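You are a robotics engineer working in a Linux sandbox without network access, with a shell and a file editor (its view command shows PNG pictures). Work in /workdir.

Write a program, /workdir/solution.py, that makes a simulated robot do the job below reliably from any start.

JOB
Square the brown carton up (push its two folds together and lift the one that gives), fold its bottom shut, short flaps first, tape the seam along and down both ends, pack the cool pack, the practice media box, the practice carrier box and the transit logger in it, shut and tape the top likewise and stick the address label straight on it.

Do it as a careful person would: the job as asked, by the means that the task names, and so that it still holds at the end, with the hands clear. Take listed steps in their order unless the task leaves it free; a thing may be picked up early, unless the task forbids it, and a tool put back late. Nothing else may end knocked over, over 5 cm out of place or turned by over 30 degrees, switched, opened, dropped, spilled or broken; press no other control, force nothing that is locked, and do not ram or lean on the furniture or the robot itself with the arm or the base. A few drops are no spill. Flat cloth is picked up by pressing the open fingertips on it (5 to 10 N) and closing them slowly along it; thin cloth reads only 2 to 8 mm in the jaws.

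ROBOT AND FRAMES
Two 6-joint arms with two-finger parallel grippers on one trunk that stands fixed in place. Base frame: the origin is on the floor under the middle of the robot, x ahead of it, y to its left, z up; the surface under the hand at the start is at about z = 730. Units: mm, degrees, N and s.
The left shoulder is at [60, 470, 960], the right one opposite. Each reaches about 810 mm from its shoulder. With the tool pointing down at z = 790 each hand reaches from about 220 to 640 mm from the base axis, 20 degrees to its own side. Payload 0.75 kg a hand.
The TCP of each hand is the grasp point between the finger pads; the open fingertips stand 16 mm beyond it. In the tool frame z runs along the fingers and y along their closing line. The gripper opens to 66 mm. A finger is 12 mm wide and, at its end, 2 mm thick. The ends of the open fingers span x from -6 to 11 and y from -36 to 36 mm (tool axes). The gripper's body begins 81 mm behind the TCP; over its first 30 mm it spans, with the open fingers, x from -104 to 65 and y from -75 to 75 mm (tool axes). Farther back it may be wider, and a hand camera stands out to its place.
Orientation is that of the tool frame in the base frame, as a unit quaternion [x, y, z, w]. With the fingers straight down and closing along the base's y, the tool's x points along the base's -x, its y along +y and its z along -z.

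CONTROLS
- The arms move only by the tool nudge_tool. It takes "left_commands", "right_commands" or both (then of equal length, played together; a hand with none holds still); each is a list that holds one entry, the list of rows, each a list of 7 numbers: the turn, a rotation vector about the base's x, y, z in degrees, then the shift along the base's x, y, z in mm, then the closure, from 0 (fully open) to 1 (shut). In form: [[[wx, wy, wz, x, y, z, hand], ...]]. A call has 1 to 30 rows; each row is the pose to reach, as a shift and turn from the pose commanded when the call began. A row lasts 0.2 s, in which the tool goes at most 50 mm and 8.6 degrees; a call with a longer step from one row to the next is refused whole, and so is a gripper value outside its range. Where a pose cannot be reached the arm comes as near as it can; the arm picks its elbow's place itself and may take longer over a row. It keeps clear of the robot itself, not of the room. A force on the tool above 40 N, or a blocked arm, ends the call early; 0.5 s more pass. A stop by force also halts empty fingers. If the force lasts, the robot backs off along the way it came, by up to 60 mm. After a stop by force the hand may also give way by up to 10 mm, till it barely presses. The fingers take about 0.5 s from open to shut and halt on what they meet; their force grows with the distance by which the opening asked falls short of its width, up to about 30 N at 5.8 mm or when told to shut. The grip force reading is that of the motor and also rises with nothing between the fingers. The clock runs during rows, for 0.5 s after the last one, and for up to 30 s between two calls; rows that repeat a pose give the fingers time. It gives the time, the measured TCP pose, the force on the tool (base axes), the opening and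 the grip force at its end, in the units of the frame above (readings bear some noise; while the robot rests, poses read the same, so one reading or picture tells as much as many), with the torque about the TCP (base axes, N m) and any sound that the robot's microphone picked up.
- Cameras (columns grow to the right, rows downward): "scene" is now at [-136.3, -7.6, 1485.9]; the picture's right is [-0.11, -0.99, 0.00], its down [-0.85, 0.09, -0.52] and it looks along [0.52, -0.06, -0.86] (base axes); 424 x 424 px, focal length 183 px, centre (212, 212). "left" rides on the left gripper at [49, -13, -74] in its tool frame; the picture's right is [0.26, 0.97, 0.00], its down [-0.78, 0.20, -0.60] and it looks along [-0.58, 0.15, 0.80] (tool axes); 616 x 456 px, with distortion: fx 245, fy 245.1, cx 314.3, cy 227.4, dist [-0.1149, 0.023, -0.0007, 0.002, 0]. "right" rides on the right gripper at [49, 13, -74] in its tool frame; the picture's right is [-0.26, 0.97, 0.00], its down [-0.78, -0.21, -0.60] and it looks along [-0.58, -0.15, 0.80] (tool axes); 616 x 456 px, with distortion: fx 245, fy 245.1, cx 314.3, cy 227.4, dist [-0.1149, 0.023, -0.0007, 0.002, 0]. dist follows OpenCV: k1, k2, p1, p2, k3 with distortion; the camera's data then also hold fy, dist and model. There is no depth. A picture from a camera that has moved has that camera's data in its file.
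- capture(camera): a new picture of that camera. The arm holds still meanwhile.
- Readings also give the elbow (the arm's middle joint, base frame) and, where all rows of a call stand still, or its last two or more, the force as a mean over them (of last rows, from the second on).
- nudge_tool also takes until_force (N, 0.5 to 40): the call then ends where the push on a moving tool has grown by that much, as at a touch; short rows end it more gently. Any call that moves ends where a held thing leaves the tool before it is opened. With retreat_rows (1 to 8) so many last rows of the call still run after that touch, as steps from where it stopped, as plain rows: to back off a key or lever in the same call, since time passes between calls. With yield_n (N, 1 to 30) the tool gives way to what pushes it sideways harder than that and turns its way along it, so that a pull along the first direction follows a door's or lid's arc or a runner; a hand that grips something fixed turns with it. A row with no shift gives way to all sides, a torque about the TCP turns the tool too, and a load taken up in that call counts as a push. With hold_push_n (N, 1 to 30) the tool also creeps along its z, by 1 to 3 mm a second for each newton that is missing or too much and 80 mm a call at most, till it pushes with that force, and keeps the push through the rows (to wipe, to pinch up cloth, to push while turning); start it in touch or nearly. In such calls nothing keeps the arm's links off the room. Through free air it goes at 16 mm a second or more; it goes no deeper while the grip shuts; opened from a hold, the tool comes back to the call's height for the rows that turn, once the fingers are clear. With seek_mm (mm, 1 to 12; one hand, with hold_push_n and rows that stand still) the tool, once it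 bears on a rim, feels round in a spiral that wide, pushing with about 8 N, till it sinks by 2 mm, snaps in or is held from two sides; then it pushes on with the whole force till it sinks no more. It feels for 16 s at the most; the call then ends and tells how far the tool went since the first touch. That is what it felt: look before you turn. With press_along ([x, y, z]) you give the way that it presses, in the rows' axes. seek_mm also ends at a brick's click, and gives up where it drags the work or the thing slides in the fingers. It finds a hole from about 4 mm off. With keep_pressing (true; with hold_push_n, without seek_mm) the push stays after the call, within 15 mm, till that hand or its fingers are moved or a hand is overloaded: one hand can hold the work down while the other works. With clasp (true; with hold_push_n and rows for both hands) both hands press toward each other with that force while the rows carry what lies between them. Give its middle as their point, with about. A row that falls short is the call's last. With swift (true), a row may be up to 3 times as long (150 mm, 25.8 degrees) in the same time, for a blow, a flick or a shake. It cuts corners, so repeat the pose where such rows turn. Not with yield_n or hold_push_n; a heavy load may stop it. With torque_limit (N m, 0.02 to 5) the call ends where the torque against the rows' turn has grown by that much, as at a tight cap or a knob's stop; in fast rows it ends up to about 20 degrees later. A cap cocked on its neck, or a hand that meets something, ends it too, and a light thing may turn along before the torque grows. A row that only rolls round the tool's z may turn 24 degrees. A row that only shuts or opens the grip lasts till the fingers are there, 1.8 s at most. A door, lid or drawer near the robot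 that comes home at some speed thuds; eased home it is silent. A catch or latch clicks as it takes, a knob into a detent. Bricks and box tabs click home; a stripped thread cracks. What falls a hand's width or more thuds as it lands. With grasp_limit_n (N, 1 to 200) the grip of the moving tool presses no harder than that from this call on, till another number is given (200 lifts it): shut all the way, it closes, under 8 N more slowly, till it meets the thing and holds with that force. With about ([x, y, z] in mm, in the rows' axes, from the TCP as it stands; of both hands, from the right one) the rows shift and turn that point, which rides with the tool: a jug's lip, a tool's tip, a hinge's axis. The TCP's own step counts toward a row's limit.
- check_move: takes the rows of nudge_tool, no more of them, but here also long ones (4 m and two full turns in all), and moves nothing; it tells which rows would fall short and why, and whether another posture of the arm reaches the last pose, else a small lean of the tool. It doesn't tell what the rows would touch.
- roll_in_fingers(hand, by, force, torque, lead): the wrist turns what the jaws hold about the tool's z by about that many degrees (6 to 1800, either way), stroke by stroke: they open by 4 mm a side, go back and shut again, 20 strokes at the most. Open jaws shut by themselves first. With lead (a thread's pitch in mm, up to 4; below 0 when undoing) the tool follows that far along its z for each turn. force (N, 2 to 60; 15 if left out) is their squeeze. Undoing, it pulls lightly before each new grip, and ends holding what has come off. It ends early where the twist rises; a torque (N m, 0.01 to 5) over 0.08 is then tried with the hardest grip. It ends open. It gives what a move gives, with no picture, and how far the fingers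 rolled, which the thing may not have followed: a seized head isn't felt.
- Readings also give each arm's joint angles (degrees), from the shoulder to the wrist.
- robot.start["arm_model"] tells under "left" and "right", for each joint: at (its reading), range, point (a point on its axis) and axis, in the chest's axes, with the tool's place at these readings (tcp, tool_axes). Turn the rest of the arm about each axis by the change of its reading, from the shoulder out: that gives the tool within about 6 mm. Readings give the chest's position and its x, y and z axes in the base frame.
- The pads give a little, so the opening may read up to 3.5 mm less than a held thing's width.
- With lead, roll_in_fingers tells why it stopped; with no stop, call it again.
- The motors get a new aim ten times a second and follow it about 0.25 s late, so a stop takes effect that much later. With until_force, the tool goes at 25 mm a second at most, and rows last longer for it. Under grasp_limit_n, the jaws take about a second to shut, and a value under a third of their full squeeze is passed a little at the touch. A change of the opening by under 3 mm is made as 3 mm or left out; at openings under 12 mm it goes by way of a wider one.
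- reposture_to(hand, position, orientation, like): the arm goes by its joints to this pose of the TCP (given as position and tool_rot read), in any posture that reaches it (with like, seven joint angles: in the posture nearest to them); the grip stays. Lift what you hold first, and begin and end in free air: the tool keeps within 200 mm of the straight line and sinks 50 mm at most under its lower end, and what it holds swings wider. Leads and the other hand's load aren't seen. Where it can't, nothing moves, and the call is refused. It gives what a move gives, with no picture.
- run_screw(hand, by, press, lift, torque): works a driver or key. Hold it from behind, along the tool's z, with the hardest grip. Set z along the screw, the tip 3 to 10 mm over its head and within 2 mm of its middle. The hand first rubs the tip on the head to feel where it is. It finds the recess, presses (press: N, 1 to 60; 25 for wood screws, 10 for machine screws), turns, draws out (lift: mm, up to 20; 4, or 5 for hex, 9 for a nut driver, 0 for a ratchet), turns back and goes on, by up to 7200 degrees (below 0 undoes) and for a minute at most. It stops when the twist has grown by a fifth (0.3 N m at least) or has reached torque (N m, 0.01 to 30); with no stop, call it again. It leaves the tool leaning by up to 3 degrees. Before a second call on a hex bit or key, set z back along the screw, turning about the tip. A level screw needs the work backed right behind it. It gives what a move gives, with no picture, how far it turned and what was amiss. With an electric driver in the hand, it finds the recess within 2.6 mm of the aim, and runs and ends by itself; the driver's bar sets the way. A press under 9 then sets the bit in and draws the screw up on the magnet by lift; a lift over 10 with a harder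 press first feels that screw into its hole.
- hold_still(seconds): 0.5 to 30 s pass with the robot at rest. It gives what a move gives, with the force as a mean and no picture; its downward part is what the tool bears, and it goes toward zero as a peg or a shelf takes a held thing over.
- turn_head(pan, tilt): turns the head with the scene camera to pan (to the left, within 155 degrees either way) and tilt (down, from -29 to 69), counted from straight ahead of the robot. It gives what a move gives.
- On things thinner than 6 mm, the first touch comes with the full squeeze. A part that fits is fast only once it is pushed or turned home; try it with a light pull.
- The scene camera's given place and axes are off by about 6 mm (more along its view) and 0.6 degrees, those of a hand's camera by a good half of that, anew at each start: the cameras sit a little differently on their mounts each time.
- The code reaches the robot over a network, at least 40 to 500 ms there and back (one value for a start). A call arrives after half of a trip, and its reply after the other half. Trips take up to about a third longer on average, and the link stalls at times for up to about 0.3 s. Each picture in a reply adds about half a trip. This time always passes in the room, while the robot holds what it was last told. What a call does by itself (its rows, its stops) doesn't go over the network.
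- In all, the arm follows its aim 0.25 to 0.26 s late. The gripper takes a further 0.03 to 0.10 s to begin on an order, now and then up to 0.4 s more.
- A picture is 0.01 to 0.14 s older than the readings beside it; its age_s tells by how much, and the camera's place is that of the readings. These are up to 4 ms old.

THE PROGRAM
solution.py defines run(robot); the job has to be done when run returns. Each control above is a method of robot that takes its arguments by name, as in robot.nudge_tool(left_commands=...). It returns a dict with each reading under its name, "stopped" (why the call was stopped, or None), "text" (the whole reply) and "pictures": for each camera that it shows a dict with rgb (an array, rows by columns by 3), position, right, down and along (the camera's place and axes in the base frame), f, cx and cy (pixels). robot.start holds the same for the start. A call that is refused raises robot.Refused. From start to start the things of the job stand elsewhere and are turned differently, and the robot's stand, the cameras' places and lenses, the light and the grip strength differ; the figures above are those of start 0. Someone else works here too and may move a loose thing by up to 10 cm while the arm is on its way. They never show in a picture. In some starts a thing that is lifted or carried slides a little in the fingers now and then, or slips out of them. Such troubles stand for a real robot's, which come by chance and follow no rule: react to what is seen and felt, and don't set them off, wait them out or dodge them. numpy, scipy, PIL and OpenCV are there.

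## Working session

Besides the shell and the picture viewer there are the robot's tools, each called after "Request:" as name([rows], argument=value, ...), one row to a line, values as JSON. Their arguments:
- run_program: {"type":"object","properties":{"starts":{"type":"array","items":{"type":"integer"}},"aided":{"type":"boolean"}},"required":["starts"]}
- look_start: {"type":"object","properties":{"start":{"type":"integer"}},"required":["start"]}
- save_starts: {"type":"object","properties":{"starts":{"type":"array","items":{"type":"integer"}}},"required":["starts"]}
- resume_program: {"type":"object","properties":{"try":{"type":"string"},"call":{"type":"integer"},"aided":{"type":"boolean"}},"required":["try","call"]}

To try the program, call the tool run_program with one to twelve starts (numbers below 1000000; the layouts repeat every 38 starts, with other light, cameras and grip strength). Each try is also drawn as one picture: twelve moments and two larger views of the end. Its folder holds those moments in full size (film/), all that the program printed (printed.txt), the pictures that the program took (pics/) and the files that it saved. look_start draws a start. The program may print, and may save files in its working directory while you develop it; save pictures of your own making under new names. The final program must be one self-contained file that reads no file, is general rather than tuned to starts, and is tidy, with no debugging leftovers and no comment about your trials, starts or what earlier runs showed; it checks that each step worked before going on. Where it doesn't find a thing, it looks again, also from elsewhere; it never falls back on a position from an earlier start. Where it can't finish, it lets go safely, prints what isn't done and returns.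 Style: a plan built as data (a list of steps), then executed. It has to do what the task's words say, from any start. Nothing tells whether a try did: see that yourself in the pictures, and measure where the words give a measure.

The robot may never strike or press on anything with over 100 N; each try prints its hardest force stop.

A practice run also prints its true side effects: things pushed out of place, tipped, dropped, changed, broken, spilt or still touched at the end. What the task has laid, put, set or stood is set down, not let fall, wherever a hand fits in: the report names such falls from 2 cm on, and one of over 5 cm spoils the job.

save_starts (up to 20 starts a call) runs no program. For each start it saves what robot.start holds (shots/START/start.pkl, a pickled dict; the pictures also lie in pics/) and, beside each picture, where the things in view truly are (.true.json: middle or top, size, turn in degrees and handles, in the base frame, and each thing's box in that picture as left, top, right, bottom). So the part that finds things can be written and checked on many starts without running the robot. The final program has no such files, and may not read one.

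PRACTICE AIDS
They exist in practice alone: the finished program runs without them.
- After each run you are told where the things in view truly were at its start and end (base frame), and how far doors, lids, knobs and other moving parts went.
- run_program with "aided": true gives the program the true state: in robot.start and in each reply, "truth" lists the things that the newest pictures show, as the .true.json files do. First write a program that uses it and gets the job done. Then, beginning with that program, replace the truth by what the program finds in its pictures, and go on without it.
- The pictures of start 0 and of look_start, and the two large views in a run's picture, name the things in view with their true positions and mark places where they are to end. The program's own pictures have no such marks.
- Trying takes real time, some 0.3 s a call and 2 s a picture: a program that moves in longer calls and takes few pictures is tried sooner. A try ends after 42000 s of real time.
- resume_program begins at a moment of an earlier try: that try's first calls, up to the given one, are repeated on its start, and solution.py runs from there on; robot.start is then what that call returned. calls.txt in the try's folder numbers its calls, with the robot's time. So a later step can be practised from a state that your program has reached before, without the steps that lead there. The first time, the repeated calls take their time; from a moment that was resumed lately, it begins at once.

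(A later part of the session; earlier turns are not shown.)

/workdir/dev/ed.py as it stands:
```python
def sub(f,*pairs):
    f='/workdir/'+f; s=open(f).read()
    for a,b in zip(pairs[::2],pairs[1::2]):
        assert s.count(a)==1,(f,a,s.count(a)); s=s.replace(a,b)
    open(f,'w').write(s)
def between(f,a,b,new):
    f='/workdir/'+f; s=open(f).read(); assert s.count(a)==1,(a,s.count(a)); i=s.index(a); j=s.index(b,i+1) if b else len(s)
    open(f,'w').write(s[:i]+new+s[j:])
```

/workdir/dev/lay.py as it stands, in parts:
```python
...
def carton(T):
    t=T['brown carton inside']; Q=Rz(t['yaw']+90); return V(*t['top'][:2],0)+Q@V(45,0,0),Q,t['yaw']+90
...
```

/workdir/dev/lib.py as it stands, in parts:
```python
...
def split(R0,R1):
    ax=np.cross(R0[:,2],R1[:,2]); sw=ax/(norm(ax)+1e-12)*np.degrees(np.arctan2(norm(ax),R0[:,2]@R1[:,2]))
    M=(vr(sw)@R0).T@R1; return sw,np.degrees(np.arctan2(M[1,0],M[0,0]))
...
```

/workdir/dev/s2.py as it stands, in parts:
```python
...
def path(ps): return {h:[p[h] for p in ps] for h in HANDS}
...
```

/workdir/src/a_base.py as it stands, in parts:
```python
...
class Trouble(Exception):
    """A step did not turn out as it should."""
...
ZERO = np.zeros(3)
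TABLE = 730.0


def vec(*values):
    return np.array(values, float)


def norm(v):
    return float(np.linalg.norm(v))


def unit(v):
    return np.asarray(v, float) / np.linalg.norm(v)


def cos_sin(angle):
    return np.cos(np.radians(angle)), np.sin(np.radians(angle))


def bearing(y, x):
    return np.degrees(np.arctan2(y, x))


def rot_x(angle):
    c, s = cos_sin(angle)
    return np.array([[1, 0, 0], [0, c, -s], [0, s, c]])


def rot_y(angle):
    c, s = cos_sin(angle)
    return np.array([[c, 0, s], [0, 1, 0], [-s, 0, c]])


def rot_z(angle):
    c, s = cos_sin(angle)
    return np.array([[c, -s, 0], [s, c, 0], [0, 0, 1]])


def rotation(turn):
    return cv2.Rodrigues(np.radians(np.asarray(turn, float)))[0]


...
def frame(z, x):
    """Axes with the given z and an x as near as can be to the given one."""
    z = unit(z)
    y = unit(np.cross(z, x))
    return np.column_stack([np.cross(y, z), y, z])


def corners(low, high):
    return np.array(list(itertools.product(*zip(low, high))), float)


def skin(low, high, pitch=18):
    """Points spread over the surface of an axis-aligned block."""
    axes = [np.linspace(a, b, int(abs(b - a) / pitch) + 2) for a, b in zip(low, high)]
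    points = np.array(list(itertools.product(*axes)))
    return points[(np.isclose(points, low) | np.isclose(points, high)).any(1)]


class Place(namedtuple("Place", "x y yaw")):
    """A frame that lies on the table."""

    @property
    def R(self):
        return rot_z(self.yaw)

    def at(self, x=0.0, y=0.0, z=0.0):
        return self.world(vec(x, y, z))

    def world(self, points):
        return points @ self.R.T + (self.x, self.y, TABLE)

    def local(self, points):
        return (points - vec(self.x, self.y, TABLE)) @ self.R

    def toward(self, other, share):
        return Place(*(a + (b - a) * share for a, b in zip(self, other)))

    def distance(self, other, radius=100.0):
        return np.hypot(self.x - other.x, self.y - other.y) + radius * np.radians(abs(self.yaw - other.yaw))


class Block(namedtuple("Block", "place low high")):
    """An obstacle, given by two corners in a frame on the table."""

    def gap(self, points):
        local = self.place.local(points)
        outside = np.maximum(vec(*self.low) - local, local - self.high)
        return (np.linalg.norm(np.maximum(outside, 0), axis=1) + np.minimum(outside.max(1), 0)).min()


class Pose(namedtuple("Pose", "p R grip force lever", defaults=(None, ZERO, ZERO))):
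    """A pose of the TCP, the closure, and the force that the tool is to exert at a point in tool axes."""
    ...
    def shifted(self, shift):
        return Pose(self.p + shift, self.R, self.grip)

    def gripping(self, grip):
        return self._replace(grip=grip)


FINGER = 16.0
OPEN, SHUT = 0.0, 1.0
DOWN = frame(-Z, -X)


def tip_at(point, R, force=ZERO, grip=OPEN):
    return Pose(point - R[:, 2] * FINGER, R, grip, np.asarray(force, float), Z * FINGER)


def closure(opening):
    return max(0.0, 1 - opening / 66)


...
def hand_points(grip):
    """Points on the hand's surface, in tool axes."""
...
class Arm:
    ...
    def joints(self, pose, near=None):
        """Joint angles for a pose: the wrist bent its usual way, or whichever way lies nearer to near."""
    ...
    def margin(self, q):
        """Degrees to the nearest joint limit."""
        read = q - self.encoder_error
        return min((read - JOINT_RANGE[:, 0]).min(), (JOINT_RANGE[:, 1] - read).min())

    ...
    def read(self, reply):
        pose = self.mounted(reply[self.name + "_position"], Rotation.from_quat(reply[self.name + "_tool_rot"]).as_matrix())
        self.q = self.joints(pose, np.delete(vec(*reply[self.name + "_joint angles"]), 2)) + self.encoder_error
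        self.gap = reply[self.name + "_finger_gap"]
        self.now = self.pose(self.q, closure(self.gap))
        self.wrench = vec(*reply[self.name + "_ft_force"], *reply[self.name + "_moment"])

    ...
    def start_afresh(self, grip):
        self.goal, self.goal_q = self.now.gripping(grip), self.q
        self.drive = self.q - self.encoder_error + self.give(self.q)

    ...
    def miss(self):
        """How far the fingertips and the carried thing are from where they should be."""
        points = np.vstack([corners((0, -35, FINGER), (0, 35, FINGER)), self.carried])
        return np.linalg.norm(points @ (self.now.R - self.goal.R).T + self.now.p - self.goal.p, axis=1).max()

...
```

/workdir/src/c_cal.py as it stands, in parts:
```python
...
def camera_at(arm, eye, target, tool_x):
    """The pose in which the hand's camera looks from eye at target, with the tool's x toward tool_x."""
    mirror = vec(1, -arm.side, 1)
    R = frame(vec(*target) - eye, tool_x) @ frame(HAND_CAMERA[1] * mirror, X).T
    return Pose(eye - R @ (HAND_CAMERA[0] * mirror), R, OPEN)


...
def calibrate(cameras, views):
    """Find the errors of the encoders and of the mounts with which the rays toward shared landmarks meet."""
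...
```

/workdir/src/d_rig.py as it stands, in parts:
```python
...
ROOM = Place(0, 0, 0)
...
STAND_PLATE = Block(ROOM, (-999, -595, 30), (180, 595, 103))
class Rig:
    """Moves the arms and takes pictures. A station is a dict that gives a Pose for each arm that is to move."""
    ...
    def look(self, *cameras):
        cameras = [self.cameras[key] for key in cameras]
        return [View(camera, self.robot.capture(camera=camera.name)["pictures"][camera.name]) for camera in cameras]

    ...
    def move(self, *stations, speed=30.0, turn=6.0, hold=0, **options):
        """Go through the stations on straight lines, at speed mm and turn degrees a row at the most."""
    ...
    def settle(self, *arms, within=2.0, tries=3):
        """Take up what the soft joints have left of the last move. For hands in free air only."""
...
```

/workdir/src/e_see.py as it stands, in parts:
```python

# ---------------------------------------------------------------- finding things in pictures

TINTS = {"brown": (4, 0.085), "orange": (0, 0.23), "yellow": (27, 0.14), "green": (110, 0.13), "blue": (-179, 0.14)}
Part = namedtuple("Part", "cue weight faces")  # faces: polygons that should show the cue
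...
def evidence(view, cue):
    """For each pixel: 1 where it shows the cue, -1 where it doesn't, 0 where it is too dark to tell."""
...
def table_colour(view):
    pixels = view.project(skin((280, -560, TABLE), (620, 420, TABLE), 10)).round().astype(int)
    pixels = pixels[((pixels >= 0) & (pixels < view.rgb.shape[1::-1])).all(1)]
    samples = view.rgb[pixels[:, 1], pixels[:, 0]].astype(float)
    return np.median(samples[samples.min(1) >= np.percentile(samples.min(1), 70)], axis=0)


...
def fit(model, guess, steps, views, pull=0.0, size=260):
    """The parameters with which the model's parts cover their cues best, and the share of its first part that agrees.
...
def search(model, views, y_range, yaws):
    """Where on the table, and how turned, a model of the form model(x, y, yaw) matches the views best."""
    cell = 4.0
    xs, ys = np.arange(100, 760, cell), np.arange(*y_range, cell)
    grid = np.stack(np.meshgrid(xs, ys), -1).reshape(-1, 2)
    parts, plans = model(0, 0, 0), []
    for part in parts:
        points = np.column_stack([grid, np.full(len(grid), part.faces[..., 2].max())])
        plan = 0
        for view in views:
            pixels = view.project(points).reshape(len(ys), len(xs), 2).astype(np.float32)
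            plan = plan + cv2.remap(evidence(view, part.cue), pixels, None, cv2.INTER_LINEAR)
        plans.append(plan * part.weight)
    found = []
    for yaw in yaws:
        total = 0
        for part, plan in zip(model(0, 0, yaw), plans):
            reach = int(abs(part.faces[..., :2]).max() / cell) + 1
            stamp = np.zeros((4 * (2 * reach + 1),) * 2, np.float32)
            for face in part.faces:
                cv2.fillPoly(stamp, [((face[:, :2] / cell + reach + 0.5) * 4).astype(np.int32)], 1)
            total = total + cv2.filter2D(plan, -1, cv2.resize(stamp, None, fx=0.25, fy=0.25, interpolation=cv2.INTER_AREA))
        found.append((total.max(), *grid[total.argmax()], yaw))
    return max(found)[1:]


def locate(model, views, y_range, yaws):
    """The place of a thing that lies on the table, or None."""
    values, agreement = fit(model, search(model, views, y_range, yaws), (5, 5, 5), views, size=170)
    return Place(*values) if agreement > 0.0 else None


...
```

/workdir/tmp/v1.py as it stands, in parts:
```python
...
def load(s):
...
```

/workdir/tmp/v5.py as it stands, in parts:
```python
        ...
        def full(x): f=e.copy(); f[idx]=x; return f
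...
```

```bash
cd /workdir && python3 - <<'E'
import sys; sys.path.insert(0,'dev')
from ed import *
between('src/a_base.py','class Place(','class Block(','''class Place(namedtuple("Place", "x y yaw z", defaults=(0.0,))):
    """A level frame, z above the table."""

    @property
    def R(self):
        return rot_z(self.yaw)

    def world(self, points):
        return np.asarray(points, float) @ self.R.T + (self.x, self.y, TABLE + self.z)

    def local(self, points):
        return (points - self.world(ZERO)) @ self.R

    def tip(self, point, R, force=ZERO, grip=OPEN, finger=0):
        """The pose with the fingertips (or one finger's, -1 or 1) at a point, all given in this frame."""
        return self.pose(point, R, vec(0, 34 * finger, FINGER), force, grip)

    def pose(self, point, R, lever=ZERO, force=ZERO, grip=None):
        """The pose that brings the lever's end, which rides with the tool, to a point and pushes there."""
        return Pose(self.world(point - R @ lever), self.R @ R, grip, self.R @ force, lever)

    def toward(self, other, share):
        return Place(*(a + (b - a) * share for a, b in zip(self, other)))

    def distance(self, other, radius=100.0):
        return np.hypot(self.x - other.x, self.y - other.y) + radius * np.radians(abs(self.yaw - other.yaw))


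''')
between('src/a_base.py','FINGER = 16.0\n','def closure','''DOWN = frame(-Z, -X)


def sideways(arm, lean):
    """A hand that leans toward its own side, with its closing line along x."""
    return rot_x(-arm.side * lean) @ rot_z(90 * arm.side) @ DOWN


''')
sub('src/a_base.py','TABLE = 730.0\n','TABLE = 730.0\nFINGER = 16.0\nOPEN, SHUT = 0.0, 1.0\n',
'return Pose(self.p + shift, self.R, self.grip)','return Pose(self.p + shift, self.R, self.grip, ZERO, self.lever)')
sub('src/e_see.py','''TINTS = {"brown": (4, 0.085), "orange": (0, 0.23), "yellow": (27, 0.14), "green": (110, 0.13), "blue": (-179, 0.14)}''',
'''TINTS = {"brown": (4, 0.085), "orange": (0, 0.23), "yellow": (27, 0.14), "pale green": (110, 0.04), "green": (110, 0.13),
         "blue": (-179, 0.14)}  # hue, and the saturation from which it counts''',
'cv2.remap(evidence(view, part.cue), pixels, None, cv2.INTER_LINEAR)','cv2.remap(evidence(view, part.cue), pixels, None, cv2.INTER_LINEAR).clip(0)',
'np.arange(100, 760, cell)','np.arange(140, 720, cell)',
'''    for yaw in yaws:
        total = 0''','''    for yaw in yaws:
        total = 0''','''interpolation=cv2.INTER_AREA))''','''interpolation=cv2.INTER_AREA),
                                         borderType=cv2.BORDER_CONSTANT)''')
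between('src/e_see.py','def locate(',None,'''def locate(thing, views):
    """The place of a thing that lies on the table, or None."""
    values, agreement = fit(thing.model, search(thing.model, views, thing.y_range, thing.yaws), (5, 5, 5), views, size=170)
    return Place(*values) if agreement > 0.4 else None


# ---------------------------------------------------------------- what the things look like

def rectangle(x0, x1, y0, y1, z):
    return np.array([[(x0, y0, z), (x1, y0, z), (x1, y1, z), (x0, y1, z)]], float)


def cuboid(x0, x1, y0, y1, z0, z1):
    low, high = rectangle(x0, x1, y0, y1, z0)[0], rectangle(x0, x1, y0, y1, z1)[0]
    return np.array([high, *([low[k - 1], low[k], high[k], high[k - 1]] for k in range(4))])


def disc(x, y, z, radius):
    c, s = cos_sin(np.arange(0, 360, 22.5))
    return np.column_stack([x + radius * c, y + radius * s, np.full(len(c), z)])[None]


class Thing:
    """A rigid thing on the table: its looks, its bulk (pairs of corners), and where and how turned to seek it."""

    def __init__(self, name, parts, bulk, y_range, yaws):
        self.name, self.parts, self.bulk, self.y_range, self.yaws = name, parts, bulk, y_range, yaws

    def model(self, *place):
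        return [part._replace(faces=Place(*place).world(part.faces)) for part in self.parts]

    def blocks(self, place):
        return [Block(place, low, high) for low, high in self.bulk]


class Item(Thing):
    """A thing to pack: a block of one tint, or with a printed white top that has a stripe along one side."""

    def __init__(self, name, length, width, height, tint, stripe=None):
        self.length, self.width, self.height = length, width, height
        x, y = length / 2, width / 2
        parts = [Part(tint, 1, cuboid(1 - x, x - 1, 1 - y, y - 1, 0, height - 1))]
        if stripe:
            parts = [Part(stripe, 0.7, rectangle(2 - x, x - 2, 0.54 * y, y - 2, height)), parts[0]._replace(weight=0.5),
                     Part(tint, -1, rectangle(2 - x, x - 2, 2 - y, 0.54 * y, height)),
                     Part("print", 0.3, rectangle(-0.7 * x, 0.7 * x, -0.6 * y, 0.3 * y, height))]
        super().__init__(name, parts, [((-x, -y, 0), (x, y, height))], (-60, 680), range(0, 360 if stripe else 180, 12))


COOL_PACK = Item("cool pack", 100, 54, 24, "blue")
MEDIA_BOX = Item("practice media box", 90, 54, 38, "pale green", "green")
CARRIER_BOX = Item("practice carrier box", 100, 40, 26, "brown", "orange")
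LOGGER = Item("transit logger", 68, 40, 18, "yellow")
ITEMS = COOL_PACK, MEDIA_BOX, CARRIER_BOX, LOGGER
GUN = Thing("tape gun", [Part("blue", 1, disc(126, 26, 56, 36)), Part("blue", 1, cuboid(-59, 64, -9, 9, 16, 43))],
            [((-62, -11, 0), (70, 11, 45)), ((70, -28, 0), (178, 80, 58)), ((178, -48, 0), (244, 25, 56))],
            (-720, -100), range(-56, 57, 8))
LABEL = Thing("address label",
              [Part("blue", 1, rectangle(41, 57, -38, 38, 76)), Part("light", 0.5, rectangle(-25, 41, -38, 38, 76)),
               Part("light", -0.5, np.vstack([rectangle(-25, 80, side * 38, side * 55, 76) for side in (1, -1)]))],
              [((-38, -60, 0), (85, 60, 76))], (-860, -300), range(-60, 61, 10))
FLAT = Thing("flat carton", [Part("brown", 1, np.vstack([cuboid(-124, 124, -257, -38, 3, 11), cuboid(-122, 122, -38, 108, 2, 7)]))],
             [((-125, -258, 0), (125, 110, 13))], (-520, 420), range(-60, 61, 6))

HALF_WIDTH, HALF_LENGTH, HALF_HEIGHT, FLAP = 78.5, 113.5, 50.75, 74.0
ON_FLAPS, ON_BOTTOM = 126.0, 52.5  # height of the carton's middle


class Box(namedtuple("Box", "x y yaw z pitch shear near far left right skirt")):
    """The opened carton: its middle, its turn about its own y, its upper flaps' folds, and its lower half's length."""

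    @property
    def middle(self):
        return Place(*self[:4])

    @property
    def rim(self):
        return Place(self.x, self.y, self.yaw, self.z + HALF_HEIGHT)

    @property
    def lid(self):
        return Place(self.x, self.y, self.yaw, self.z + ON_BOTTOM)

    def faces(self):
        across, along = rot_z(self.shear) @ X * HALF_WIDTH, Y * HALF_LENGTH
        faces = []
        for middle, half, fold, top in ((-across, along, self.near, 51), (across, -along, self.far, 51),
                                        (along, across, self.left, 47), (-along, -across, self.right, 47)):
            c, s = cos_sin(fold)
            edge = np.array([middle - half, middle + half]) + Z * top
            faces.append([*edge, *(edge[::-1] - Z * (top + self.skirt))])
            faces.append([*edge, *(edge[::-1] + FLAP * (c * Z + s * unit(np.cross(half, Z))))])
        return np.array(faces) @ rot_y(self.pitch).T

    def block(self):
        points = self.faces().reshape(-1, 3)
        return Block(self.middle, points.min(0), points.max(0))

    def fitted(self, views, **steps):
        """The carton as the views show it, with its place and the named figures free, and how well it agrees."""
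        def model(*values):
            return [Part("brown", 1, Place(*values[:4]).world(Box(*values).faces()))]

        box, steps = self, [{"x": 8, "y": 8, "yaw": 4, **steps}.get(field, 0) for field in self._fields]
        for _ in range(5):
            values, agreement = fit(model, box, steps, views, pull=6)
            box, before = Box(*values), box
            if box.middle.distance(before.middle) < 15:
                break
        return box, agreement
''')
E
cat > src/f_job.py <<'E'


# ---------------------------------------------------------------- what is known, and keeping it up to date

LEAFLET_ZONE = Block(ROOM, (665, -420, 0), (999, 330, 275))
CALIBRATION_POSTURES = (((55, 10, 60, 5, 80, 45), (50, -10, 60, -20, 85, 95)),
                        ((50, -10, 125, -40, 45, -20), (60, -5, 140, -95, 70, 45)),
                        ((35, 5, 70, 0, 65, -10), (55, 0, 130, -65, 60, 60)),
                        ((15, -20, 125, 45, 35, -10), (40, 15, 70, -20, 45, 55)),
                        ((-10, -20, 110, 70, 80, 15), (10, -15, 80, 0, 70, 25)),
                        ((-5, 5, 60, 55, 105, 20), (10, -25, 120, 55, 70, 20)))
LOOKOUTS = {"left": (((330, 380, 1080), (430, 280, 740)), ((400, 290, 1100), (470, 110, 740)), ((380, 520, 1060), (400, 450, 740))),
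            "right": (((330, -470, 1080), (420, -440, 760)), ((400, -380, 1100), (450, -260, 740)), ((360, -620, 1060), (380, -580, 780)))}


class Job:
    """The robot, and where the things are."""

    def __init__(self, robot):
        self.rig = Rig(robot)
        self.places = {}
        self.box = None
        self.held = {}  # for each arm that holds something, how to put it down again
        self.flat_spot = self.folding_spot = self.table_edge = None

    def obstacles(self, but=None):
        blocks = [block for thing, place in self.places.items() if thing is not but for block in thing.blocks(place)]
        return [LEAFLET_ZONE, *blocks] + ([self.box.block()] if self.box else [])

    def travel(self, station, **pace):
        self.rig.travel(station, self.obstacles(), **pace)

    def park(self, *arms, lookout=0):
        self.travel({arm: camera_at(arm, *np.array(LOOKOUTS[arm.name][lookout]), Y * arm.side) for arm in arms})

    def find(self, thing, *arms):
        """Look for a thing from where the hands are and, if need be, from elsewhere."""
        views = self.rig.look(*arms)
        for lookout in (0, 1, 2, None):
            place = locate(thing, views + self.rig.look("scene"))
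            if place:
                turns = round((place.yaw - self.places.get(thing, place).yaw) / 180)
                self.places[thing] = place._replace(yaw=place.yaw - 180 * turns)
                return self.places[thing]
            if lookout is not None:
                self.park(*arms, lookout=lookout)
                views += self.rig.look(*arms)
        raise Trouble(f"the {thing.name} is not to be seen")

    def see_box(self, **steps):
        box, agreement = self.box.fitted(self.rig.look("scene", *self.rig.arms), **steps)
        if agreement < 0.85:
            raise Trouble("the carton does not stand as it should")
        self.box = box
        return box

    def approach(self, thing, station, **steps):
        """Go to station(place) by a thing (None is the opened carton), and follow it until it is seen to stay put."""
        for _ in range(5):
            before = self.places[thing] if thing else self.box
            poses = station(before)
            self.travel(poses)
            now = self.find(thing, *poses) if thing else self.see_box(**steps)
            there = all(norm(arm.goal.p - pose.p) < 20 for arm, pose in poses.items())
            if there and Place(*now[:3]).distance(Place(*before[:3])) < 20:
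                return now
        raise Trouble("things keep moving")


def survey(job):
    rig = job.rig
    views = rig.look(*rig.arms)
    for postures in CALIBRATION_POSTURES:
        rig.travel({arm: arm.pose(vec(*q), OPEN) for arm, q in zip(rig.arms, postures)}, [])
        views += rig.look(*rig.arms)
    half_view = bearing(200, rig.robot.start["pictures"]["scene"]["f"])
    rig.read(rig.robot.turn_head(pan=-5, tilt=float(71 - half_view)))  # the lens resolves best near its edge
    job.park(*rig.arms)
    views += rig.look("scene", *rig.arms)
    if calibrate(list(rig.cameras.values()), views) > 0.6:
        raise Trouble("the cameras do not agree")
    for arm in rig.arms:
        arm.read(rig.reply)
        arm.start_afresh(OPEN)
    for view in views[-3:]:
        view.camera.white = table_colour(view)
    for thing, arm in [(FLAT, rig.left), (GUN, rig.right), (LABEL, rig.right), *((item, rig.left) for item in ITEMS)]:
        near = [view for view in views[:-3] if view.camera.arm is arm]
        job.places[thing] = locate(thing, near + views[-3:]) or job.find(thing, arm)
    roll = job.places[GUN].world((124, 27, 0))
    job.flat_spot = Place(390, max(roll[1] + 363, -45), 0)
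    job.folding_spot = Place(365, max(job.flat_spot.y - 25, -40), 3)
    job.table_edge = max(job.places[item].y + item.width / 2 for item in ITEMS) + 35


# ---------------------------------------------------------------- handling the things to pack

Grasp = namedtuple("Grasp", "turn lean offset")  # about the vertical, about the closing line, and along the item


def hand_on(item, place, grasp, roll=0.0):
    R = rot_y(roll) @ rot_x(-grasp.lean) @ rot_z(-90) @ DOWN
    point = (0, grasp.offset, min(max(item.height, 22), 32))
    return place._replace(yaw=place.yaw + grasp.turn).pose(point, R, grip=closure(item.width + 14))


def easiest(job, item, choices):
    """Of pairs of place and grasp, the one that leaves the left hand most room: that room, the pair, the hand's pose."""
    arm, blocks, rated = job.rig.left, job.obstacles(but=item), []
    for (place, grasp), roll in itertools.product(choices, (0, 12, -12)):
        pose = hand_on(item, place, grasp, roll)
        points = hand_points(pose.grip) @ pose.R.T + pose.p
        reach = min(arm.margin(arm.joints(pose.shifted(Z * lift))) for lift in (0, 75)) - 3
        room = min(8, reach, STAND_PLATE.gap(points) - 28, *(block.gap(points) + 3 for block in blocks))
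        rated.append((room - 0.3 * abs(roll) - 0.05 * abs(grasp.lean) + 0.01 * reach, room, place, grasp, pose))
    return max(rated, key=lambda entry: entry[0])[1:]


def pick(job, item, grasps):
    """Take an item off the table with the left hand. Gives the grasp used."""
    rig, arm = job.rig, job.rig.left
    chosen = []

    def above(place):
        _, _, grasp, pose = easiest(job, item, [(place, grasp) for grasp in grasps])
        chosen.append(grasp)
        return {arm: pose.shifted(Z * 75)}

    place = job.approach(item, above)
    pose = easiest(job, item, [(place, chosen[-1])])[3]
    rig.move({arm: pose.shifted(Z * 32)}, speed=20)
    rig.settle(arm)
    rig.move({arm: pose}, speed=10)
    if arm.now.p[2] > pose.p[2] + 7:
        raise Trouble(f"the fingers do not get down round the {item.name}")
    rig.settle(arm, tries=1)
    rig.move({arm: pose.gripping(SHUT)}, hold=4, grasp_limit_n=10)
    check_hold(arm, item)
    del job.places[item]
    job.held[arm] = item, place, pose
    arm.carried = (place.world(corners(*item.bulk[0])) - pose.p) @ pose.R
    arm.load = (1.0, ZERO)
    rig.move({arm: arm.goal.shifted(Z * 75)}, speed=15)
    check_hold(arm, item)
    return chosen[-1]


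def check_hold(arm, item):
    if not -6 < arm.gap - item.width < 4:
        raise Trouble(f"the {item.name} is not squarely in the fingers")


def set_down(job, arm, pose):
    """Lower what the hand holds from just above the pose, let go and rise."""
    rig = job.rig
    rig.move({arm: pose.shifted(Z * 14).gripping(SHUT)}, speed=14)
    rig.settle(arm, tries=2)
    rig.move({arm: pose.gripping(SHUT)}, speed=5)
    del job.held[arm]
    arm.carried, arm.load = np.zeros((0, 3)), (0.0, ZERO)
    rig.move({arm: pose}, hold=2, grasp_limit_n=200)
    rig.move({arm: pose.shifted(Z * 75)}, speed=18)


def footprint(item, place):
    return place.world(skin(*item.bulk[0], pitch=25))


def move_aside(job, item, keep_clear):
    """Put an item on a free and handy part of the table."""
    others = job.obstacles(but=item)

    def room(place):
        points = footprint(item, place)
        gaps = [min(block.gap(points) for block in others) - 18, min(block.gap(points) for block in keep_clear),
                job.table_edge - points[:, 1].max(), points[:, 0].min() - 270]
        return min(*gaps, 20) + 0.1 * min(gaps[0], 40) - 0.01 * abs(place.x - 420)

    spots = itertools.product(range(310, 571, 20), range(230, int(job.table_edge), 15), (0, 45, 90, 135))
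    spots = sorted(itertools.starmap(Place, spots), key=room)[-4:]
    grasp = pick(job, item, [Grasp(turn, lean, 0) for turn in (90, -90) for lean in (0, 15, -15, 30, -30)])
    _, spot, _, pose = easiest(job, item, [(spot._replace(yaw=spot.yaw + turn), grasp) for spot in spots for turn in (0, 180)])
    job.travel({job.rig.left: pose.shifted(Z * 65).gripping(SHUT)}, speed=30)
    check_hold(job.rig.left, item)
    set_down(job, job.rig.left, pose)
    job.places[item] = spot


def working_room(job):
    """Where the carton and the left hand need to be."""
    y = job.flat_spot.y
    return [Block(ROOM, (0, -300, -50), (540, max(y + 175, 200), 300)), Block(ROOM, (0, -300, 30), (500, max(y + 275, 245), 300))]


def clear_room(job):
    for _ in range(2 * len(ITEMS)):
        keep_clear = working_room(job) + [Block(place, (-135, -258, -50), (135, 120, 99)) for place in sliding_way(job)[1:]]
        in_the_way = [item for item in ITEMS if min(block.gap(footprint(item, job.places[item])) for block in keep_clear) < -4]
        if not in_the_way:
            return
        move_aside(job, max(in_the_way, key=lambda item: item.height), keep_clear)
    raise Trouble("there is no room to work in")


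def pack(job, item, y, floor, lean, offset):
    """Put an item into the carton, y along it and floor above the table."""
    rig, arm = job.rig, job.rig.left
    grasps = [Grasp(turn, lean, offset) for turn in (90, -90)]
    if item not in job.places:
        job.find(item, arm)
    if easiest(job, item, [(job.places[item], grasp) for grasp in grasps])[0] < 0:
        move_aside(job, item, working_room(job)[:1])
    pick(job, item, grasps)

    def inside(box, lift=0.0, tip=0.0):
        pose = hand_on(item, Place(*box.middle.world((0, y, 0))[:2], box.yaw, floor), Grasp(0, lean + tip, offset))
        return pose.shifted(Z * lift).gripping(SHUT) if lift else pose

    over = 222 - floor
    box = job.approach(None, lambda box: {arm: inside(box, over, 12)}, near=8, far=8)
    check_hold(arm, item)
    rig.move({arm: inside(box, over - 45, 4)}, speed=20)
    rig.settle(arm)
    rig.move({arm: inside(box, 60)}, speed=20)
    pose = inside(box)
    set_down(job, arm, pose)
    rig.move({arm: inside(box, over - 45, 4).gripping(pose.grip)}, {arm: inside(box, over, 12).gripping(pose.grip)})
E
cat > src/g_carton.py <<'E'


# ---------------------------------------------------------------- opening the flat carton

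def sliding_way(job):
    """Places through which the flat carton gets to its spot without brushing the tape gun."""
    start = job.places[FLAT]
    gun = job.places[GUN].world(np.vstack([disc(124, 27, 5, 53)[0], skin((-62, 0, 5), (70, 11, 5))]))
    way = [start]
    for share in np.linspace(0, 1, 7)[1:]:
        place = start.toward(job.flat_spot, share)
        while FLAT.blocks(place)[0].gap(gun) < 8:
            place = place._replace(y=place.y + 3)
        way.append(place)
    return way


def slide_flat(job):
    rig = job.rig
    spots = {rig.left: (-25, 72), rig.right: (-25, -118)}

    def hands(place, start, z, press=0.0):
        station = {}
        for arm, spot in spots.items():
            x, y, _ = start.world((*spot, 0)) - arm.shoulder
            station[arm] = place.tip((*spot, z), rot_z(bearing(y, x) - start.yaw * 0.6) @ rot_y(-16) @ DOWN, -Z * press)
        return station

    for _ in range(4):
        clear_room(job)
        start = job.approach(FLAT, lambda place: hands(place, place, 85))
        if start.distance(job.flat_spot) < 16:
            return
        way = sliding_way(job)
        rig.move(hands(start, start, 28), speed=20)
        rig.move(hands(start, start, 9, 5), speed=6)
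        rig.move(*(hands(place, start, 9, 5) for place in way), speed=9, turn=2.5)
        rig.move(hands(way[-1], start, 85), speed=15)
        job.places[FLAT] = way[-1]
        job.find(FLAT, *rig.arms)
    raise Trouble("the flat carton does not follow the fingers")


def buckle(job):
    """Push the folds together and lift the right one. Gives the carton's place and where the folds' fingers stood."""
    rig, (left, right) = job.rig, job.rig.arms

    def hands(flat, left_tip, right_tip, left_force=ZERO, right_force=ZERO):
        return {left: flat.tip(left_tip, sideways(left, 18), left_force), right: flat.tip(right_tip, sideways(right, 0), right_force)}

    def tips():
        return [flat.local(arm.now.tip) * (0, 1, 1) for arm in rig.arms]

    flat = job.approach(FLAT, lambda flat: hands(flat, (0, 128, 85), (0, -279, 85)))
    if flat.distance(job.flat_spot) > 25:
        raise Trouble("the flat carton is off its spot")
    rig.move(hands(flat, (0, 128, 18), (0, -279, 18)), speed=20)
    rig.settle(left, right)
    rig.move(hands(flat, (0, 128, 0), (0, -279, -1), (0, 0, -8), (0, 0, -6)), speed=5)
    pin, heel = tips()
    if max(pin[2], heel[2]) > 7:
        raise Trouble("a finger came down on the carton")
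    rig.move(hands(flat, pin, (0, pin[1] - 387, heel[2]), (0, -4, -12), (0, 8, -7)), speed=5)
    heel = tips()[1]
    rig.move(hands(flat, pin, heel, (0, -10, -12), (0, 17, -6)), speed=5)
    start, heel = tips()
    rig.move(*(hands(flat, pin, heel + (0, lift ** 2 / 500, lift), (0, -10, -12), (0, push, 1))
               for lift, push in ((25, 17), (45, 17), (70, 15))), speed=3.5)
    end, lifted = tips()
    if (start - heel - end + lifted)[1] < 13:
        rig.move(hands(flat, pin, heel + Z * 4, (0, 0, -5)), hands(flat, pin + (0, 5, 15), heel + (0, -12, 15)), speed=8)
        raise Trouble("neither fold gave")
    return flat, pin, heel


def square_up(job):
    """Open the carton, and bend it as far past square as it goes, for it springs back."""
    rig, (left, right) = job.rig, job.rig.arms
    slide_flat(job)
    flat, pin, heel = buckle(job)

    def fold(angle):
        c, s = cos_sin(angle)
        return heel + (0, 150 * (1 - c), 150 * s - 0.1 * min(angle, 84))

    def one_finger(point, twist=90, force=ZERO):
        return {right: flat.tip(point, rot_z(twist - 90) @ rot_x(21) @ DOWN, force, finger=-1)}

    rig.move({left: flat.tip(pin, sideways(left, 28), (0, -1, -5)), right: flat.tip(fold(38), sideways(right, 0), (0, 2, 0))}, speed=8)
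    rig.move(*({right: flat.tip(fold(angle), sideways(right, 0), (0, 1, 0))} for angle in (45, 55, 65, 75, 84)), speed=12)
    rig.settle(right)
    del job.places[FLAT]
    job.box = Box(*flat.world((-20, pin[1] - 121, 0))[:2], flat.yaw, HALF_WIDTH, -90, 0, 0, 0, 0, 0, ON_FLAPS)
    corner = fold(84) - X * 34
    rig.move(*(one_finger(corner + Y * 12 * (1 - cos_sin(twist)[0]), twist) for twist in (0, 22, 45, 67, 90)), turn=5)
    rig.settle(right)
    rig.move(one_finger(corner + (0, 12, -8), force=(0, 0, -4)), speed=3)
    rig.move(*({left: flat.tip(pin + step, sideways(left, 28))} for step in ((0, 12, 8), (0, 70, 80), (0, 180, 200))), speed=20)
    shift = flat.local(right.now.tip - right.now.R[:, 1] * 34) - fold(85)
    rig.move(*(one_finger(fold(angle) + shift, force=(0, 1, -np.clip((138 - angle) / 6, 0, 5)))
               for angle in np.linspace(85, 138, 8)), speed=8)
    rig.move(*(one_finger(fold(angle) + shift + step) for angle, step in ((125, Z * 8), (95, (0, -15, 25)), (90, (0, -80, 40)))),
             speed=12)
    if abs(job.see_box(shear=6).shear) > 12:
        raise Trouble("the carton sprang back out of square")


# ---------------------------------------------------------------- carrying the carton between the hands

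def clasp(arm, middle, turn, tilt, gap=0.0, force=0.0, spot=ZERO, roll=0.0, spin=0.0, grip=OPEN):
    """Fingertips against an end wall of the carton, which is turned by turn about its middle."""
    R = turn @ rot_y(roll) @ sideways(arm, 90 - tilt) @ rot_z(spin)
    inward = -arm.side * turn[:, 1]
    edge = np.clip(29 * R[:, 0] @ inward, -5, 5)
    return middle.pose(turn @ spot - inward * (HALF_LENGTH + gap), R, vec(edge, 0, FINGER), inward * force, grip)


def raised(place, by):
    return place._replace(z=place.z + by)


def stand_up(job):
    """Turn the lying carton so that its bottom flaps point up."""
    rig, (left, right) = job.rig, job.rig.arms

    def hands(middle, angle, gap=0.0, force=7.0):
        shared = dict(middle=middle, turn=rot_y(angle), gap=gap, force=0 if gap else force, spot=Z * 20)
        return {left: clasp(left, tilt=16, roll=-45, **shared),
                right: clasp(right, tilt=16 * (1 - angle / 45), roll=45, spin=180, **shared)}

    start = job.approach(None, lambda box: hands(raised(box.middle, 80), 0, 60), shear=4).middle
    end = job.folding_spot._replace(z=ON_FLAPS)
    rig.move(hands(start, 0, 25))
    rig.settle(left, right)
    rig.move(hands(start, 0), speed=6)
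    rig.move(hands(raised(start, 30), 0), speed=10)
    rig.move(*(hands(raised(end, 50), angle) for angle in range(0, 91, 15)), hands(raised(end, 12), 90), speed=14, turn=5)
    rig.move(hands(raised(end, -3), 90), speed=4)
    rig.move(hands(end, 90, 25), hands(raised(end, 120), 90, 90), speed=15)
    job.box = job.box._replace(**end._asdict(), pitch=0)
    job.see_box(shear=4)


def slide_box(job, spot, within):
    """Slide the standing carton to a spot."""
    rig = job.rig

    def hands(middle, gap=0.0):
        return {arm: clasp(arm, middle, rot_z(job.box.shear), 20, gap, 0 if gap else 6, Z * 24) for arm in rig.arms}

    for _ in range(3):
        if job.box.middle.distance(spot) < within:
            return
        start = job.approach(None, lambda box: hands(raised(box.middle, 70), 55)).middle
        end = spot._replace(z=start.z)
        rig.move(hands(start, 22), speed=25)
        rig.settle(*rig.arms)
        rig.move(hands(start), speed=6)
        rig.move(hands(raised(start, 8)), hands(raised(end, 8)), speed=8, turn=2)
        rig.move(hands(end), speed=5)
        rig.move(hands(end, 25), hands(raised(end, 70), 55), speed=15)
        job.box = job.box._replace(**end._asdict())
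        job.see_box()
    if job.box.middle.distance(spot) > 2 * within:
        raise Trouble("the carton does not slide to its spot")


def turn_over(job):
    """Set the carton on its taped bottom: the left hand turns it, the shut right one is the pivot."""
    rig, (left, right) = job.rig, job.rig.arms

    def hands(middle, angle, gap=0.0):
        force, turn = 0 if gap else 7, rot_y(-angle) @ rot_z(job.box.shear)
        pivot = turn @ (0, -HALF_LENGTH, -22) + Y * HALF_LENGTH
        return {left: clasp(left, middle, turn, 14 * cos_sin(angle)[0], gap, force, Z * -22),
                right: clasp(right, middle, np.eye(3), 14, gap, force, pivot, spin=180, grip=SHUT)}

    start = job.approach(None, lambda box: hands(raised(box.middle, 100), 0, 70)).middle
    end = job.folding_spot._replace(z=ON_BOTTOM)
    high = end._replace(z=180)
    rig.move(hands(start, 0, 25), speed=25)
    rig.settle(left, right)
    rig.move(hands(start, 0), speed=6)
    rig.move(hands(raised(start, 40), 0), hands(high, 0), speed=10, turn=2)
    rig.move(*(hands(high, angle) for angle in range(15, 181, 15)), turn=5)
    rig.move(hands(raised(end, 15), 180), speed=10)
    rig.move(hands(raised(end, -2), 180), speed=4)
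    rig.move(hands(raised(end, 4), 180, 25), hands(raised(end, 160), 180, 70), speed=15)
    job.box = Box(*end, 0, -job.box.shear, 0, 0, 0, 0, ON_BOTTOM)
    job.see_box()


# ---------------------------------------------------------------- the flaps

def spread_flaps(job):
    """Bend the long flaps outward, to let the hand in."""
    rig = job.rig

    def hands(box, angle, back=0.0, up=0.0):
        c, s = cos_sin(angle)
        station = {}
        for arm in rig.arms:
            mirror = vec(-arm.side, 1, 1)
            outward = vec(c, 0, -s) * mirror
            point = vec(75 + 55 * s, 0, 55 * c + up) * mirror - outward * (back + 4)
            R = rot_y(arm.side * (12 - angle / 10)) @ sideways(arm, 40)
            station[arm] = box.rim.tip(point, R, ZERO if back else outward * 3, SHUT)
        return station

    box = job.approach(None, lambda box: hands(box, 0, 25, 70))
    rig.move(hands(box, 0, 25), speed=25)
    rig.settle(*rig.arms)
    rig.move(*(hands(box, angle) for angle in (0, 15, 30, 45)), speed=8)
    rig.move(hands(box, 10, 20), hands(box, 0, 25, 70), speed=15)
    job.park(*rig.arms)
    box = job.see_box(near=8, far=8)
    if max(box.near, box.far) > -5:
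        raise Trouble("the long flaps do not stay apart")


def fold_short_flaps(job):
    rig = job.rig

    def hands(box, angle, out=0.0, up=0.0):
        radius = np.interp(angle, (30, 60, 90, 120), (55, 52, 42, 36)) + up
        lean = np.interp(angle, (0, 30, 60, 90, 120), (78, 55, 30, 22, 18))
        c, s = cos_sin(angle)
        off = out + 3 + 5 * abs(cos_sin(angle + lean)[0])
        return {arm: box.rim.tip((0, arm.side * (110 - radius * s + off * c), radius * c + off * s - 3.75), sideways(arm, lean))
                for arm in rig.arms}

    box = job.approach(None, lambda box: hands(box, 0, 60, 20), shear=3, near=8, far=8)
    if box.middle.distance(job.folding_spot) > 50:
        raise Trouble("the carton is off its spot")
    rig.move(hands(box, 0, 22))
    rig.settle(*rig.arms)
    rig.move(*(hands(box, angle) for angle in range(0, 91, 10)), speed=8, turn=4)
    rig.move(hands(box, 108), speed=4)
    folded = max(box.rim.local(arm.now.tip)[2] for arm in rig.arms) < 8
    rig.move(hands(box, 90), hands(box, 60), hands(box, 45, 20), hands(box, 40, 50, 80), speed=15)
    if not folded:
        raise Trouble("the short flaps do not go down")


def fold_long_flaps(job):
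    """Both hands hold the short flaps down while the right one rolls the far flap over them; the left one does the rest."""
    rig, (left, right) = job.rig, job.rig.arms

    def near_hand(box, point, lean=22, force=ZERO):
        return {left: box.rim.tip(point, rot_z(-14) @ sideways(left, lean), force)}

    def far_hand(box, point, roll=0, force=ZERO):
        return {right: box.rim.tip(point, rot_y(-min(1.1 * roll, 22)) @ sideways(right, 52) @ rot_z(-roll), force, finger=-1)}

    def astride(box, y, z):
        near, far = (55 * cos_sin(min(fold, 0))[1] for fold in (box.near, box.far))
        return {**near_hand(box, (near - 74, y, z + 5), 55), **far_hand(box, (34 - far, -y, z))}

    box = job.approach(None, lambda box: astride(box, 120, 110), near=8, far=8)
    rig.move(astride(box, 84, 50), speed=20)
    rig.move({**near_hand(box, (-74, 84, 26), 55), **far_hand(box, (25, -86, 22))}, speed=8)
    rig.settle(left, right, tries=2)
    rig.move({**near_hand(box, (-74, 84, -8), 55, (0, 0, -10)), **far_hand(box, (25, -86, -8), 0, (0, 0, -11))}, speed=8)
    rig.move(*(far_hand(box, (25, -86, -8), roll, (-roll / 30, 0, -11)) for roll in (20, 40, 57)), turn=4)
    rig.move(near_hand(box, (-70, 80, 62), 40), near_hand(box, (-66, 35, 60)), speed=15)
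    rig.settle(left)
    rig.move(near_hand(box, (-26, 35, 58), force=(3, 0, 0)), near_hand(box, (2, 35, 45), force=(4, 0, -2)), speed=8)
    shifted = job.see_box(near=15, far=15)
    lag = -shifted.rim.local(left.now.tip)[0]
    rig.move(near_hand(shifted, (lag, 35, 29), force=(2, 0, -4)), speed=6)
    rig.move(near_hand(shifted, (0, 35, 29), force=(0, 0, -4)), speed=6)
    rig.move(*(far_hand(box, (18, -86, -8), roll, (0, 0, -1)) for roll in (40, 18)), turn=4)
    rig.move(far_hand(box, (18, -92, 16), 18), speed=6)
    rig.move(far_hand(box, (14, -150, 50), 18), far_hand(box, (14, -200, 110), 18), speed=12)
    job.box = job.box._replace(near=55, far=55)
    box = job.see_box()
    rig.move(near_hand(box, (0, box.rim.local(left.now.tip)[1], 2), force=(0, 0, -9)), speed=6)
    flat = box.rim.local(left.now.tip)[2] < 12
    rig.move(near_hand(box, (0, 35, 65)), near_hand(box, (0, 120, 120)), speed=12)
    job.box = job.box._replace(near=47, far=47)
    if not flat:
        raise Trouble("the long flaps do not go down")


def fold_shut(job):
    slide_box(job, job.folding_spot, 30)
    fold_short_flaps(job)
    job.box = job.box._replace(left=50, right=50, shear=np.clip(job.box.shear, -2.4, 2.4))
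    fold_long_flaps(job)
E
cat > src/h_tape.py <<'E'


# ---------------------------------------------------------------- taping

TAPING_SPOT = Place(355, -100, 14)
GUN_GRIP, GUN_ROLLER, GUN_WEIGHT = vec(46, 0, 29), vec(230, -33, 29), vec(125, 10, 29)
GUN_HOLD = rot_y(-4) @ DOWN
WALL = HALF_LENGTH + 12  # where the roller's axis is when it touches an end wall


class HeldGun:
    """How the tape gun sits in the right hand, and the poses that bring its roller to the carton."""

    def __init__(self, job):
        self.job, self.arm = job, job.rig.right
        self.slip = np.zeros(5)

    def in_tool(self, points, slip):
        return ((points - GUN_GRIP) @ rotation((0, *slip[3:])).T + slip[:3]) @ GUN_HOLD

    def measure(self):
        def model(*slip):
            return [part._replace(faces=self.in_tool(part.faces, slip) @ self.arm.now.R.T + self.arm.now.p) for part in GUN.parts]

        self.slip, agreement = fit(model, self.slip, (3, 1, 2, 2, 2), self.job.rig.look(self.arm), pull=1, size=400)
        if agreement < 0.8 or not 15 < self.arm.gap < 27 or abs(self.slip[3]) > 14 or norm(self.slip[:3]) > 20:
            raise Trouble("the tape gun has slipped")

    def at(self, y, z, heading, force=(0, 0)):
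        """The roller at y along the seam and z above it, the gun's head turned from straight down toward y."""
        c, s = cos_sin(heading)
        R = frame(-X, (0, s, -c)) @ rotation((0, *self.slip[3:])).T @ GUN_HOLD
        return {self.arm: self.job.box.lid.pose((0, y, z), R, self.in_tool(GUN_ROLLER, self.slip), (0, *force), SHUT)}

    def roller(self):
        return self.job.box.lid.local(self.arm.now.p + self.arm.now.R @ self.in_tool(GUN_ROLLER, self.slip))


def take_gun(job):
    rig, arm = job.rig, job.rig.right

    def hand(place, lift=0.0):
        return {arm: place.pose(GUN_GRIP + Z * lift, GUN_HOLD, grip=closure(38))}

    place = job.approach(GUN, lambda place: hand(place, 95))
    rig.move(hand(place, 42), speed=20)
    rig.settle(arm)
    rig.move(hand(place), speed=12)
    rig.settle(arm, within=1.5, tries=2)
    if arm.miss() > 6:
        raise Trouble("the fingers do not get down round the tape gun's handle")
    pose = arm.goal
    rig.move({arm: pose.gripping(SHUT)}, hold=3)
    del job.places[GUN]
    job.held[arm] = GUN, place, pose
    gun = HeldGun(job)
    gun.measure()
    arm.carried = gun.in_tool(np.vstack([corners(*block) for block in GUN.bulk]), gun.slip)
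    arm.load = (4.5, gun.in_tool(GUN_WEIGHT, gun.slip))
    rig.move({arm: arm.goal.shifted(Z * 60)}, speed=5)
    rig.move({arm: arm.goal.shifted(Z * 140)}, speed=12)
    return gun


def put_back(job, arm):
    thing, place, pose = job.held[arm]
    job.travel({arm: pose.shifted(Z * (170 if thing is GUN else 65)).gripping(SHUT)}, speed=16, turn=4)
    set_down(job, arm, pose)
    job.places[thing] = place


def tape_seam(job):
    rig, (left, right) = job.rig, job.rig.arms

    def astride(box, z, press=0.0):
        return {left: box.lid.tip((0, 70, z), rot_z(-8) @ sideways(left, 22), -Z * press)}

    def on_far_flap(z, press=0.0):
        return {left: job.box.lid.tip((60, 80, z), rot_z(-54) @ sideways(left, 62), -Z * press, SHUT)}

    slide_box(job, TAPING_SPOT, 12)
    job.park(right)
    box = job.approach(None, lambda box: astride(box, 95))
    rig.move(astride(box, 60), speed=20)
    rig.settle(left)
    rig.move(astride(box, 0, 10), speed=6)
    job.box = box._replace(near=90, far=90, left=90, right=90)
    job.see_box()
    gun = take_gun(job)
    job.travel(gun.at(-190, 40, 5), speed=14, turn=3.5)
    gun.measure()
    job.see_box()

    rig.move(gun.at(-WALL - 16, -55, 3), speed=12, turn=3)
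    rig.settle(right)
    rig.move(gun.at(-WALL, -55, 3, (8, 0)), speed=3)
    rig.move(gun.at(-WALL, -4, 3, (8, 1)), speed=4)
    rig.move(gun.at(-WALL - 3, 10, 3, (3, 1)), gun.at(-WALL, 26, 3), gun.at(-99, 26, 3), speed=5)
    gun.measure()
    rig.move(gun.at(-101, 26, 3), speed=5)
    rig.settle(right)
    rig.move(gun.at(-101, 12, 3, (0, -6)), speed=3)
    rig.move(gun.at(-25, 12, -5, (1, -6)), speed=5)
    if gun.roller()[1] < -50:
        raise Trouble("the roller is caught")

    rig.move(astride(job.box, 45), speed=6)
    rig.move(on_far_flap(35), speed=15)
    rig.settle(left)
    rig.move(on_far_flap(0, 12), speed=5)
    job.see_box()
    rig.move(gun.at(60, 12, -15, (1, -6)), gun.at(108, 12, -32, (1, -4)), speed=5, turn=2)
    rig.move(gun.at(116, 20, -36), gun.at(WALL + 12, 18, -46), gun.at(WALL + 12, 0, -55), speed=4, turn=2)
    gun.measure()
    rig.move(gun.at(WALL + 10, -2, -55), speed=4)
    rig.settle(right)
    rig.move(gun.at(WALL, -2, -55, (-5, 0)), speed=3)
    rig.move(gun.at(WALL, -55, -55, (-5, -1)), speed=4)
    rig.move(*(gun.at(WALL + out, -55, heading, (-7, 0)) for heading, out in ((-41, 0), (-34, 1), (-27, 4))), speed=3, turn=2)
    rig.move(gun.at(150, -50, -30), gun.at(150, 50, -25), gun.at(0, 70, -10), gun.at(-190, 60, 5), speed=14, turn=3)
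    rig.move(on_far_flap(50), speed=8)
    put_back(job, right)
    job.travel({arm: camera_at(arm, job.box.lid.world((0, 240 * arm.side, 130)), job.box.lid.world((0, 100 * arm.side, 0)), Z)
                for arm in rig.arms})
    job.see_box()
E
cat > src/z_plan.py <<'E'


# ---------------------------------------------------------------- the plan

Step = namedtuple("Step", "name action arguments tries", defaults=((), 3))
PLAN = [
    Step("calibrate and find the things", survey),
    Step("square the carton up", square_up, tries=5),
    Step("stand it bottom up", stand_up),
    Step("fold the bottom shut", fold_shut),
    Step("tape the bottom", tape_seam),
    Step("turn the carton over", turn_over),
    Step("spread the top flaps", spread_flaps),
    Step("pack the cool pack", pack, (COOL_PACK, 50, 7, 0, -14)),
    Step("pack the practice media box", pack, (MEDIA_BOX, -55, 7, 25, 15)),
    Step("pack the practice carrier box", pack, (CARRIER_BOX, 50, 7 + COOL_PACK.height, 0, -14)),
    Step("pack the transit logger", pack, (LOGGER, -52, 7 + MEDIA_BOX.height, 25, 12)),
    Step("fold the top shut", fold_shut),
    Step("tape the top", tape_seam),
]
E
cat > tmp/v3.py <<'E'
exec(open('tmp/v1.py').read().split("if __name__")[0])
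def things(T):
    P=lambda n,d=0:Place(*T[n]['centre'][:2],T[n]['yaw']+d); g=T['blue tape gun']
    return [(i,P(i.name)) for i in ITEMS]+[(GUN,Place(*g['handles'][0][:2],g['yaw'])),(LABEL,P('address label',90)),(FLAT,P('brown carton',90))]
def err(a,b,sym): return vec(a[0]-b[0],a[1]-b[1],(a[2]-b[2]+sym/2)%sym-sym/2).round().astype(int)
if __name__=='__main__':
  for s in (0,5,7,14):
    V,T=load(s)
    for v in V[14:17]: v.camera.white=table_colour(v)
    for th,P in things(T):
        sym=180 if th in(COOL_PACK,LOGGER) else 360; k=int(th in(GUN,LABEL))
        t=time.time(); p=locate(th,V[k:14:2]+V[14:17]); t=time.time()-t; o=[]
        for i in range(15+k,21,2):
            q=locate(th,[V[i],V[14]]); o.append(q and err(q,P,sym))
        print(s,th.name[-11:],p and err(p,P,sym),'%.1fs'%t,*o)
E
python3 tmp/v3.py
```

```text
0 cool pack [-1  4 -1] 0.2s [-1  4  0] [0 6 2] [3 4 1]
0 e media box [0 2 1] 0.5s [-4  4  1] [-1  1  1] None
0 carrier box None 0.5s [-4  2  0] [-9 -1  1] [-10   0   1]
0 nsit logger [-1  5  1] 0.1s [-1  4  0] [-4  2  5] [-2  4  0]
0 tape gun [9 3 0] 0.3s [10  3  0] [10  2  1] [9 2 0]
0 dress label None 0.2s [9 2 0] None [10  2  1]
0 flat carton [1 5 1] 0.2s [0 5 1] [1 4 1] [-1  2  1]
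5 cool pack [-1  1  1] 0.3s [-1  0  0] [ 1  2 -1] [0 1 0]
5 e media box [-2  0 -1] 0.4s [-1  0  0] [0 1 0] None
5 carrier box None 0.6s [ 0 -1  0] [ 0 -1  0] [-1  0  0]
5 nsit logger [-2 -1 -1] 0.1s [-2 -1  0] [-3 -2 -1] [-2 -1  0]
5 tape gun [-1 -2  1] 0.2s [ 0 -2  0] [ 0 -3  1] [ 2 -3  0]
5 dress label None 0.2s [-2 -1  0] [-2  2  1] [-1 -1  0]
5 flat carton [-2 -1  1] 0.2s [-3  1  1] [-3  2  2] [-3  2  1]
7 cool pack [ 4 -1  0] 0.3s [3 0 1] [ 3  1 -1] [ 1 -1 -5]
7 e media box [ 3 -2 -1] 0.7s [ 3 -2  0] [ 3 -2 -1] None
7 carrier box None 0.5s None [ 56  13 -46] None
7 nsit logger [ 3 -2  1] 0.2s [ 3 -2 -1] [ 4 -1  1] [4 0 2]
7 tape gun [ 3 -1  1] 0.4s [ 4 -1  0] [ 2 -2  0] [ 3 -1  0]
7 dress label None 0.3s [ 1  0 -2] [0 0 0] [ 1  0 -1]
7 flat carton [ 2 -2 -1] 0.2s [ 4 -2 -1] [ 5  2 -1] [ 5  3 -2]
14 cool pack [ 5 -3  0] 0.3s [ 5 -4 -2] [ 4 -4 -1] [ 7 -3 -2]
14 e media box [ 7 -4  0] 0.8s [ 7 -5  0] [ 7 -3  0] None
14 carrier box [ 6 -6 -1] 0.6s None None [ 4 -5  0]
14 nsit logger [ 5 -4 -1] 0.1s [ 5 -4  0] [ 7 -2  0] [ 2 -4 -2]
14 tape gun [ 4 -3  0] 0.2s [ 4 -1 -1] [ 3 -3  0] [ 1 -3 -2]
14 dress label None 0.2s [-1 -4 -2] None [-2 -3  0]
14 flat carton [ 2 -6  0] 0.2s [ 3 -8  0] [ 1 -5  1] [ 4 -6 -2]
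```

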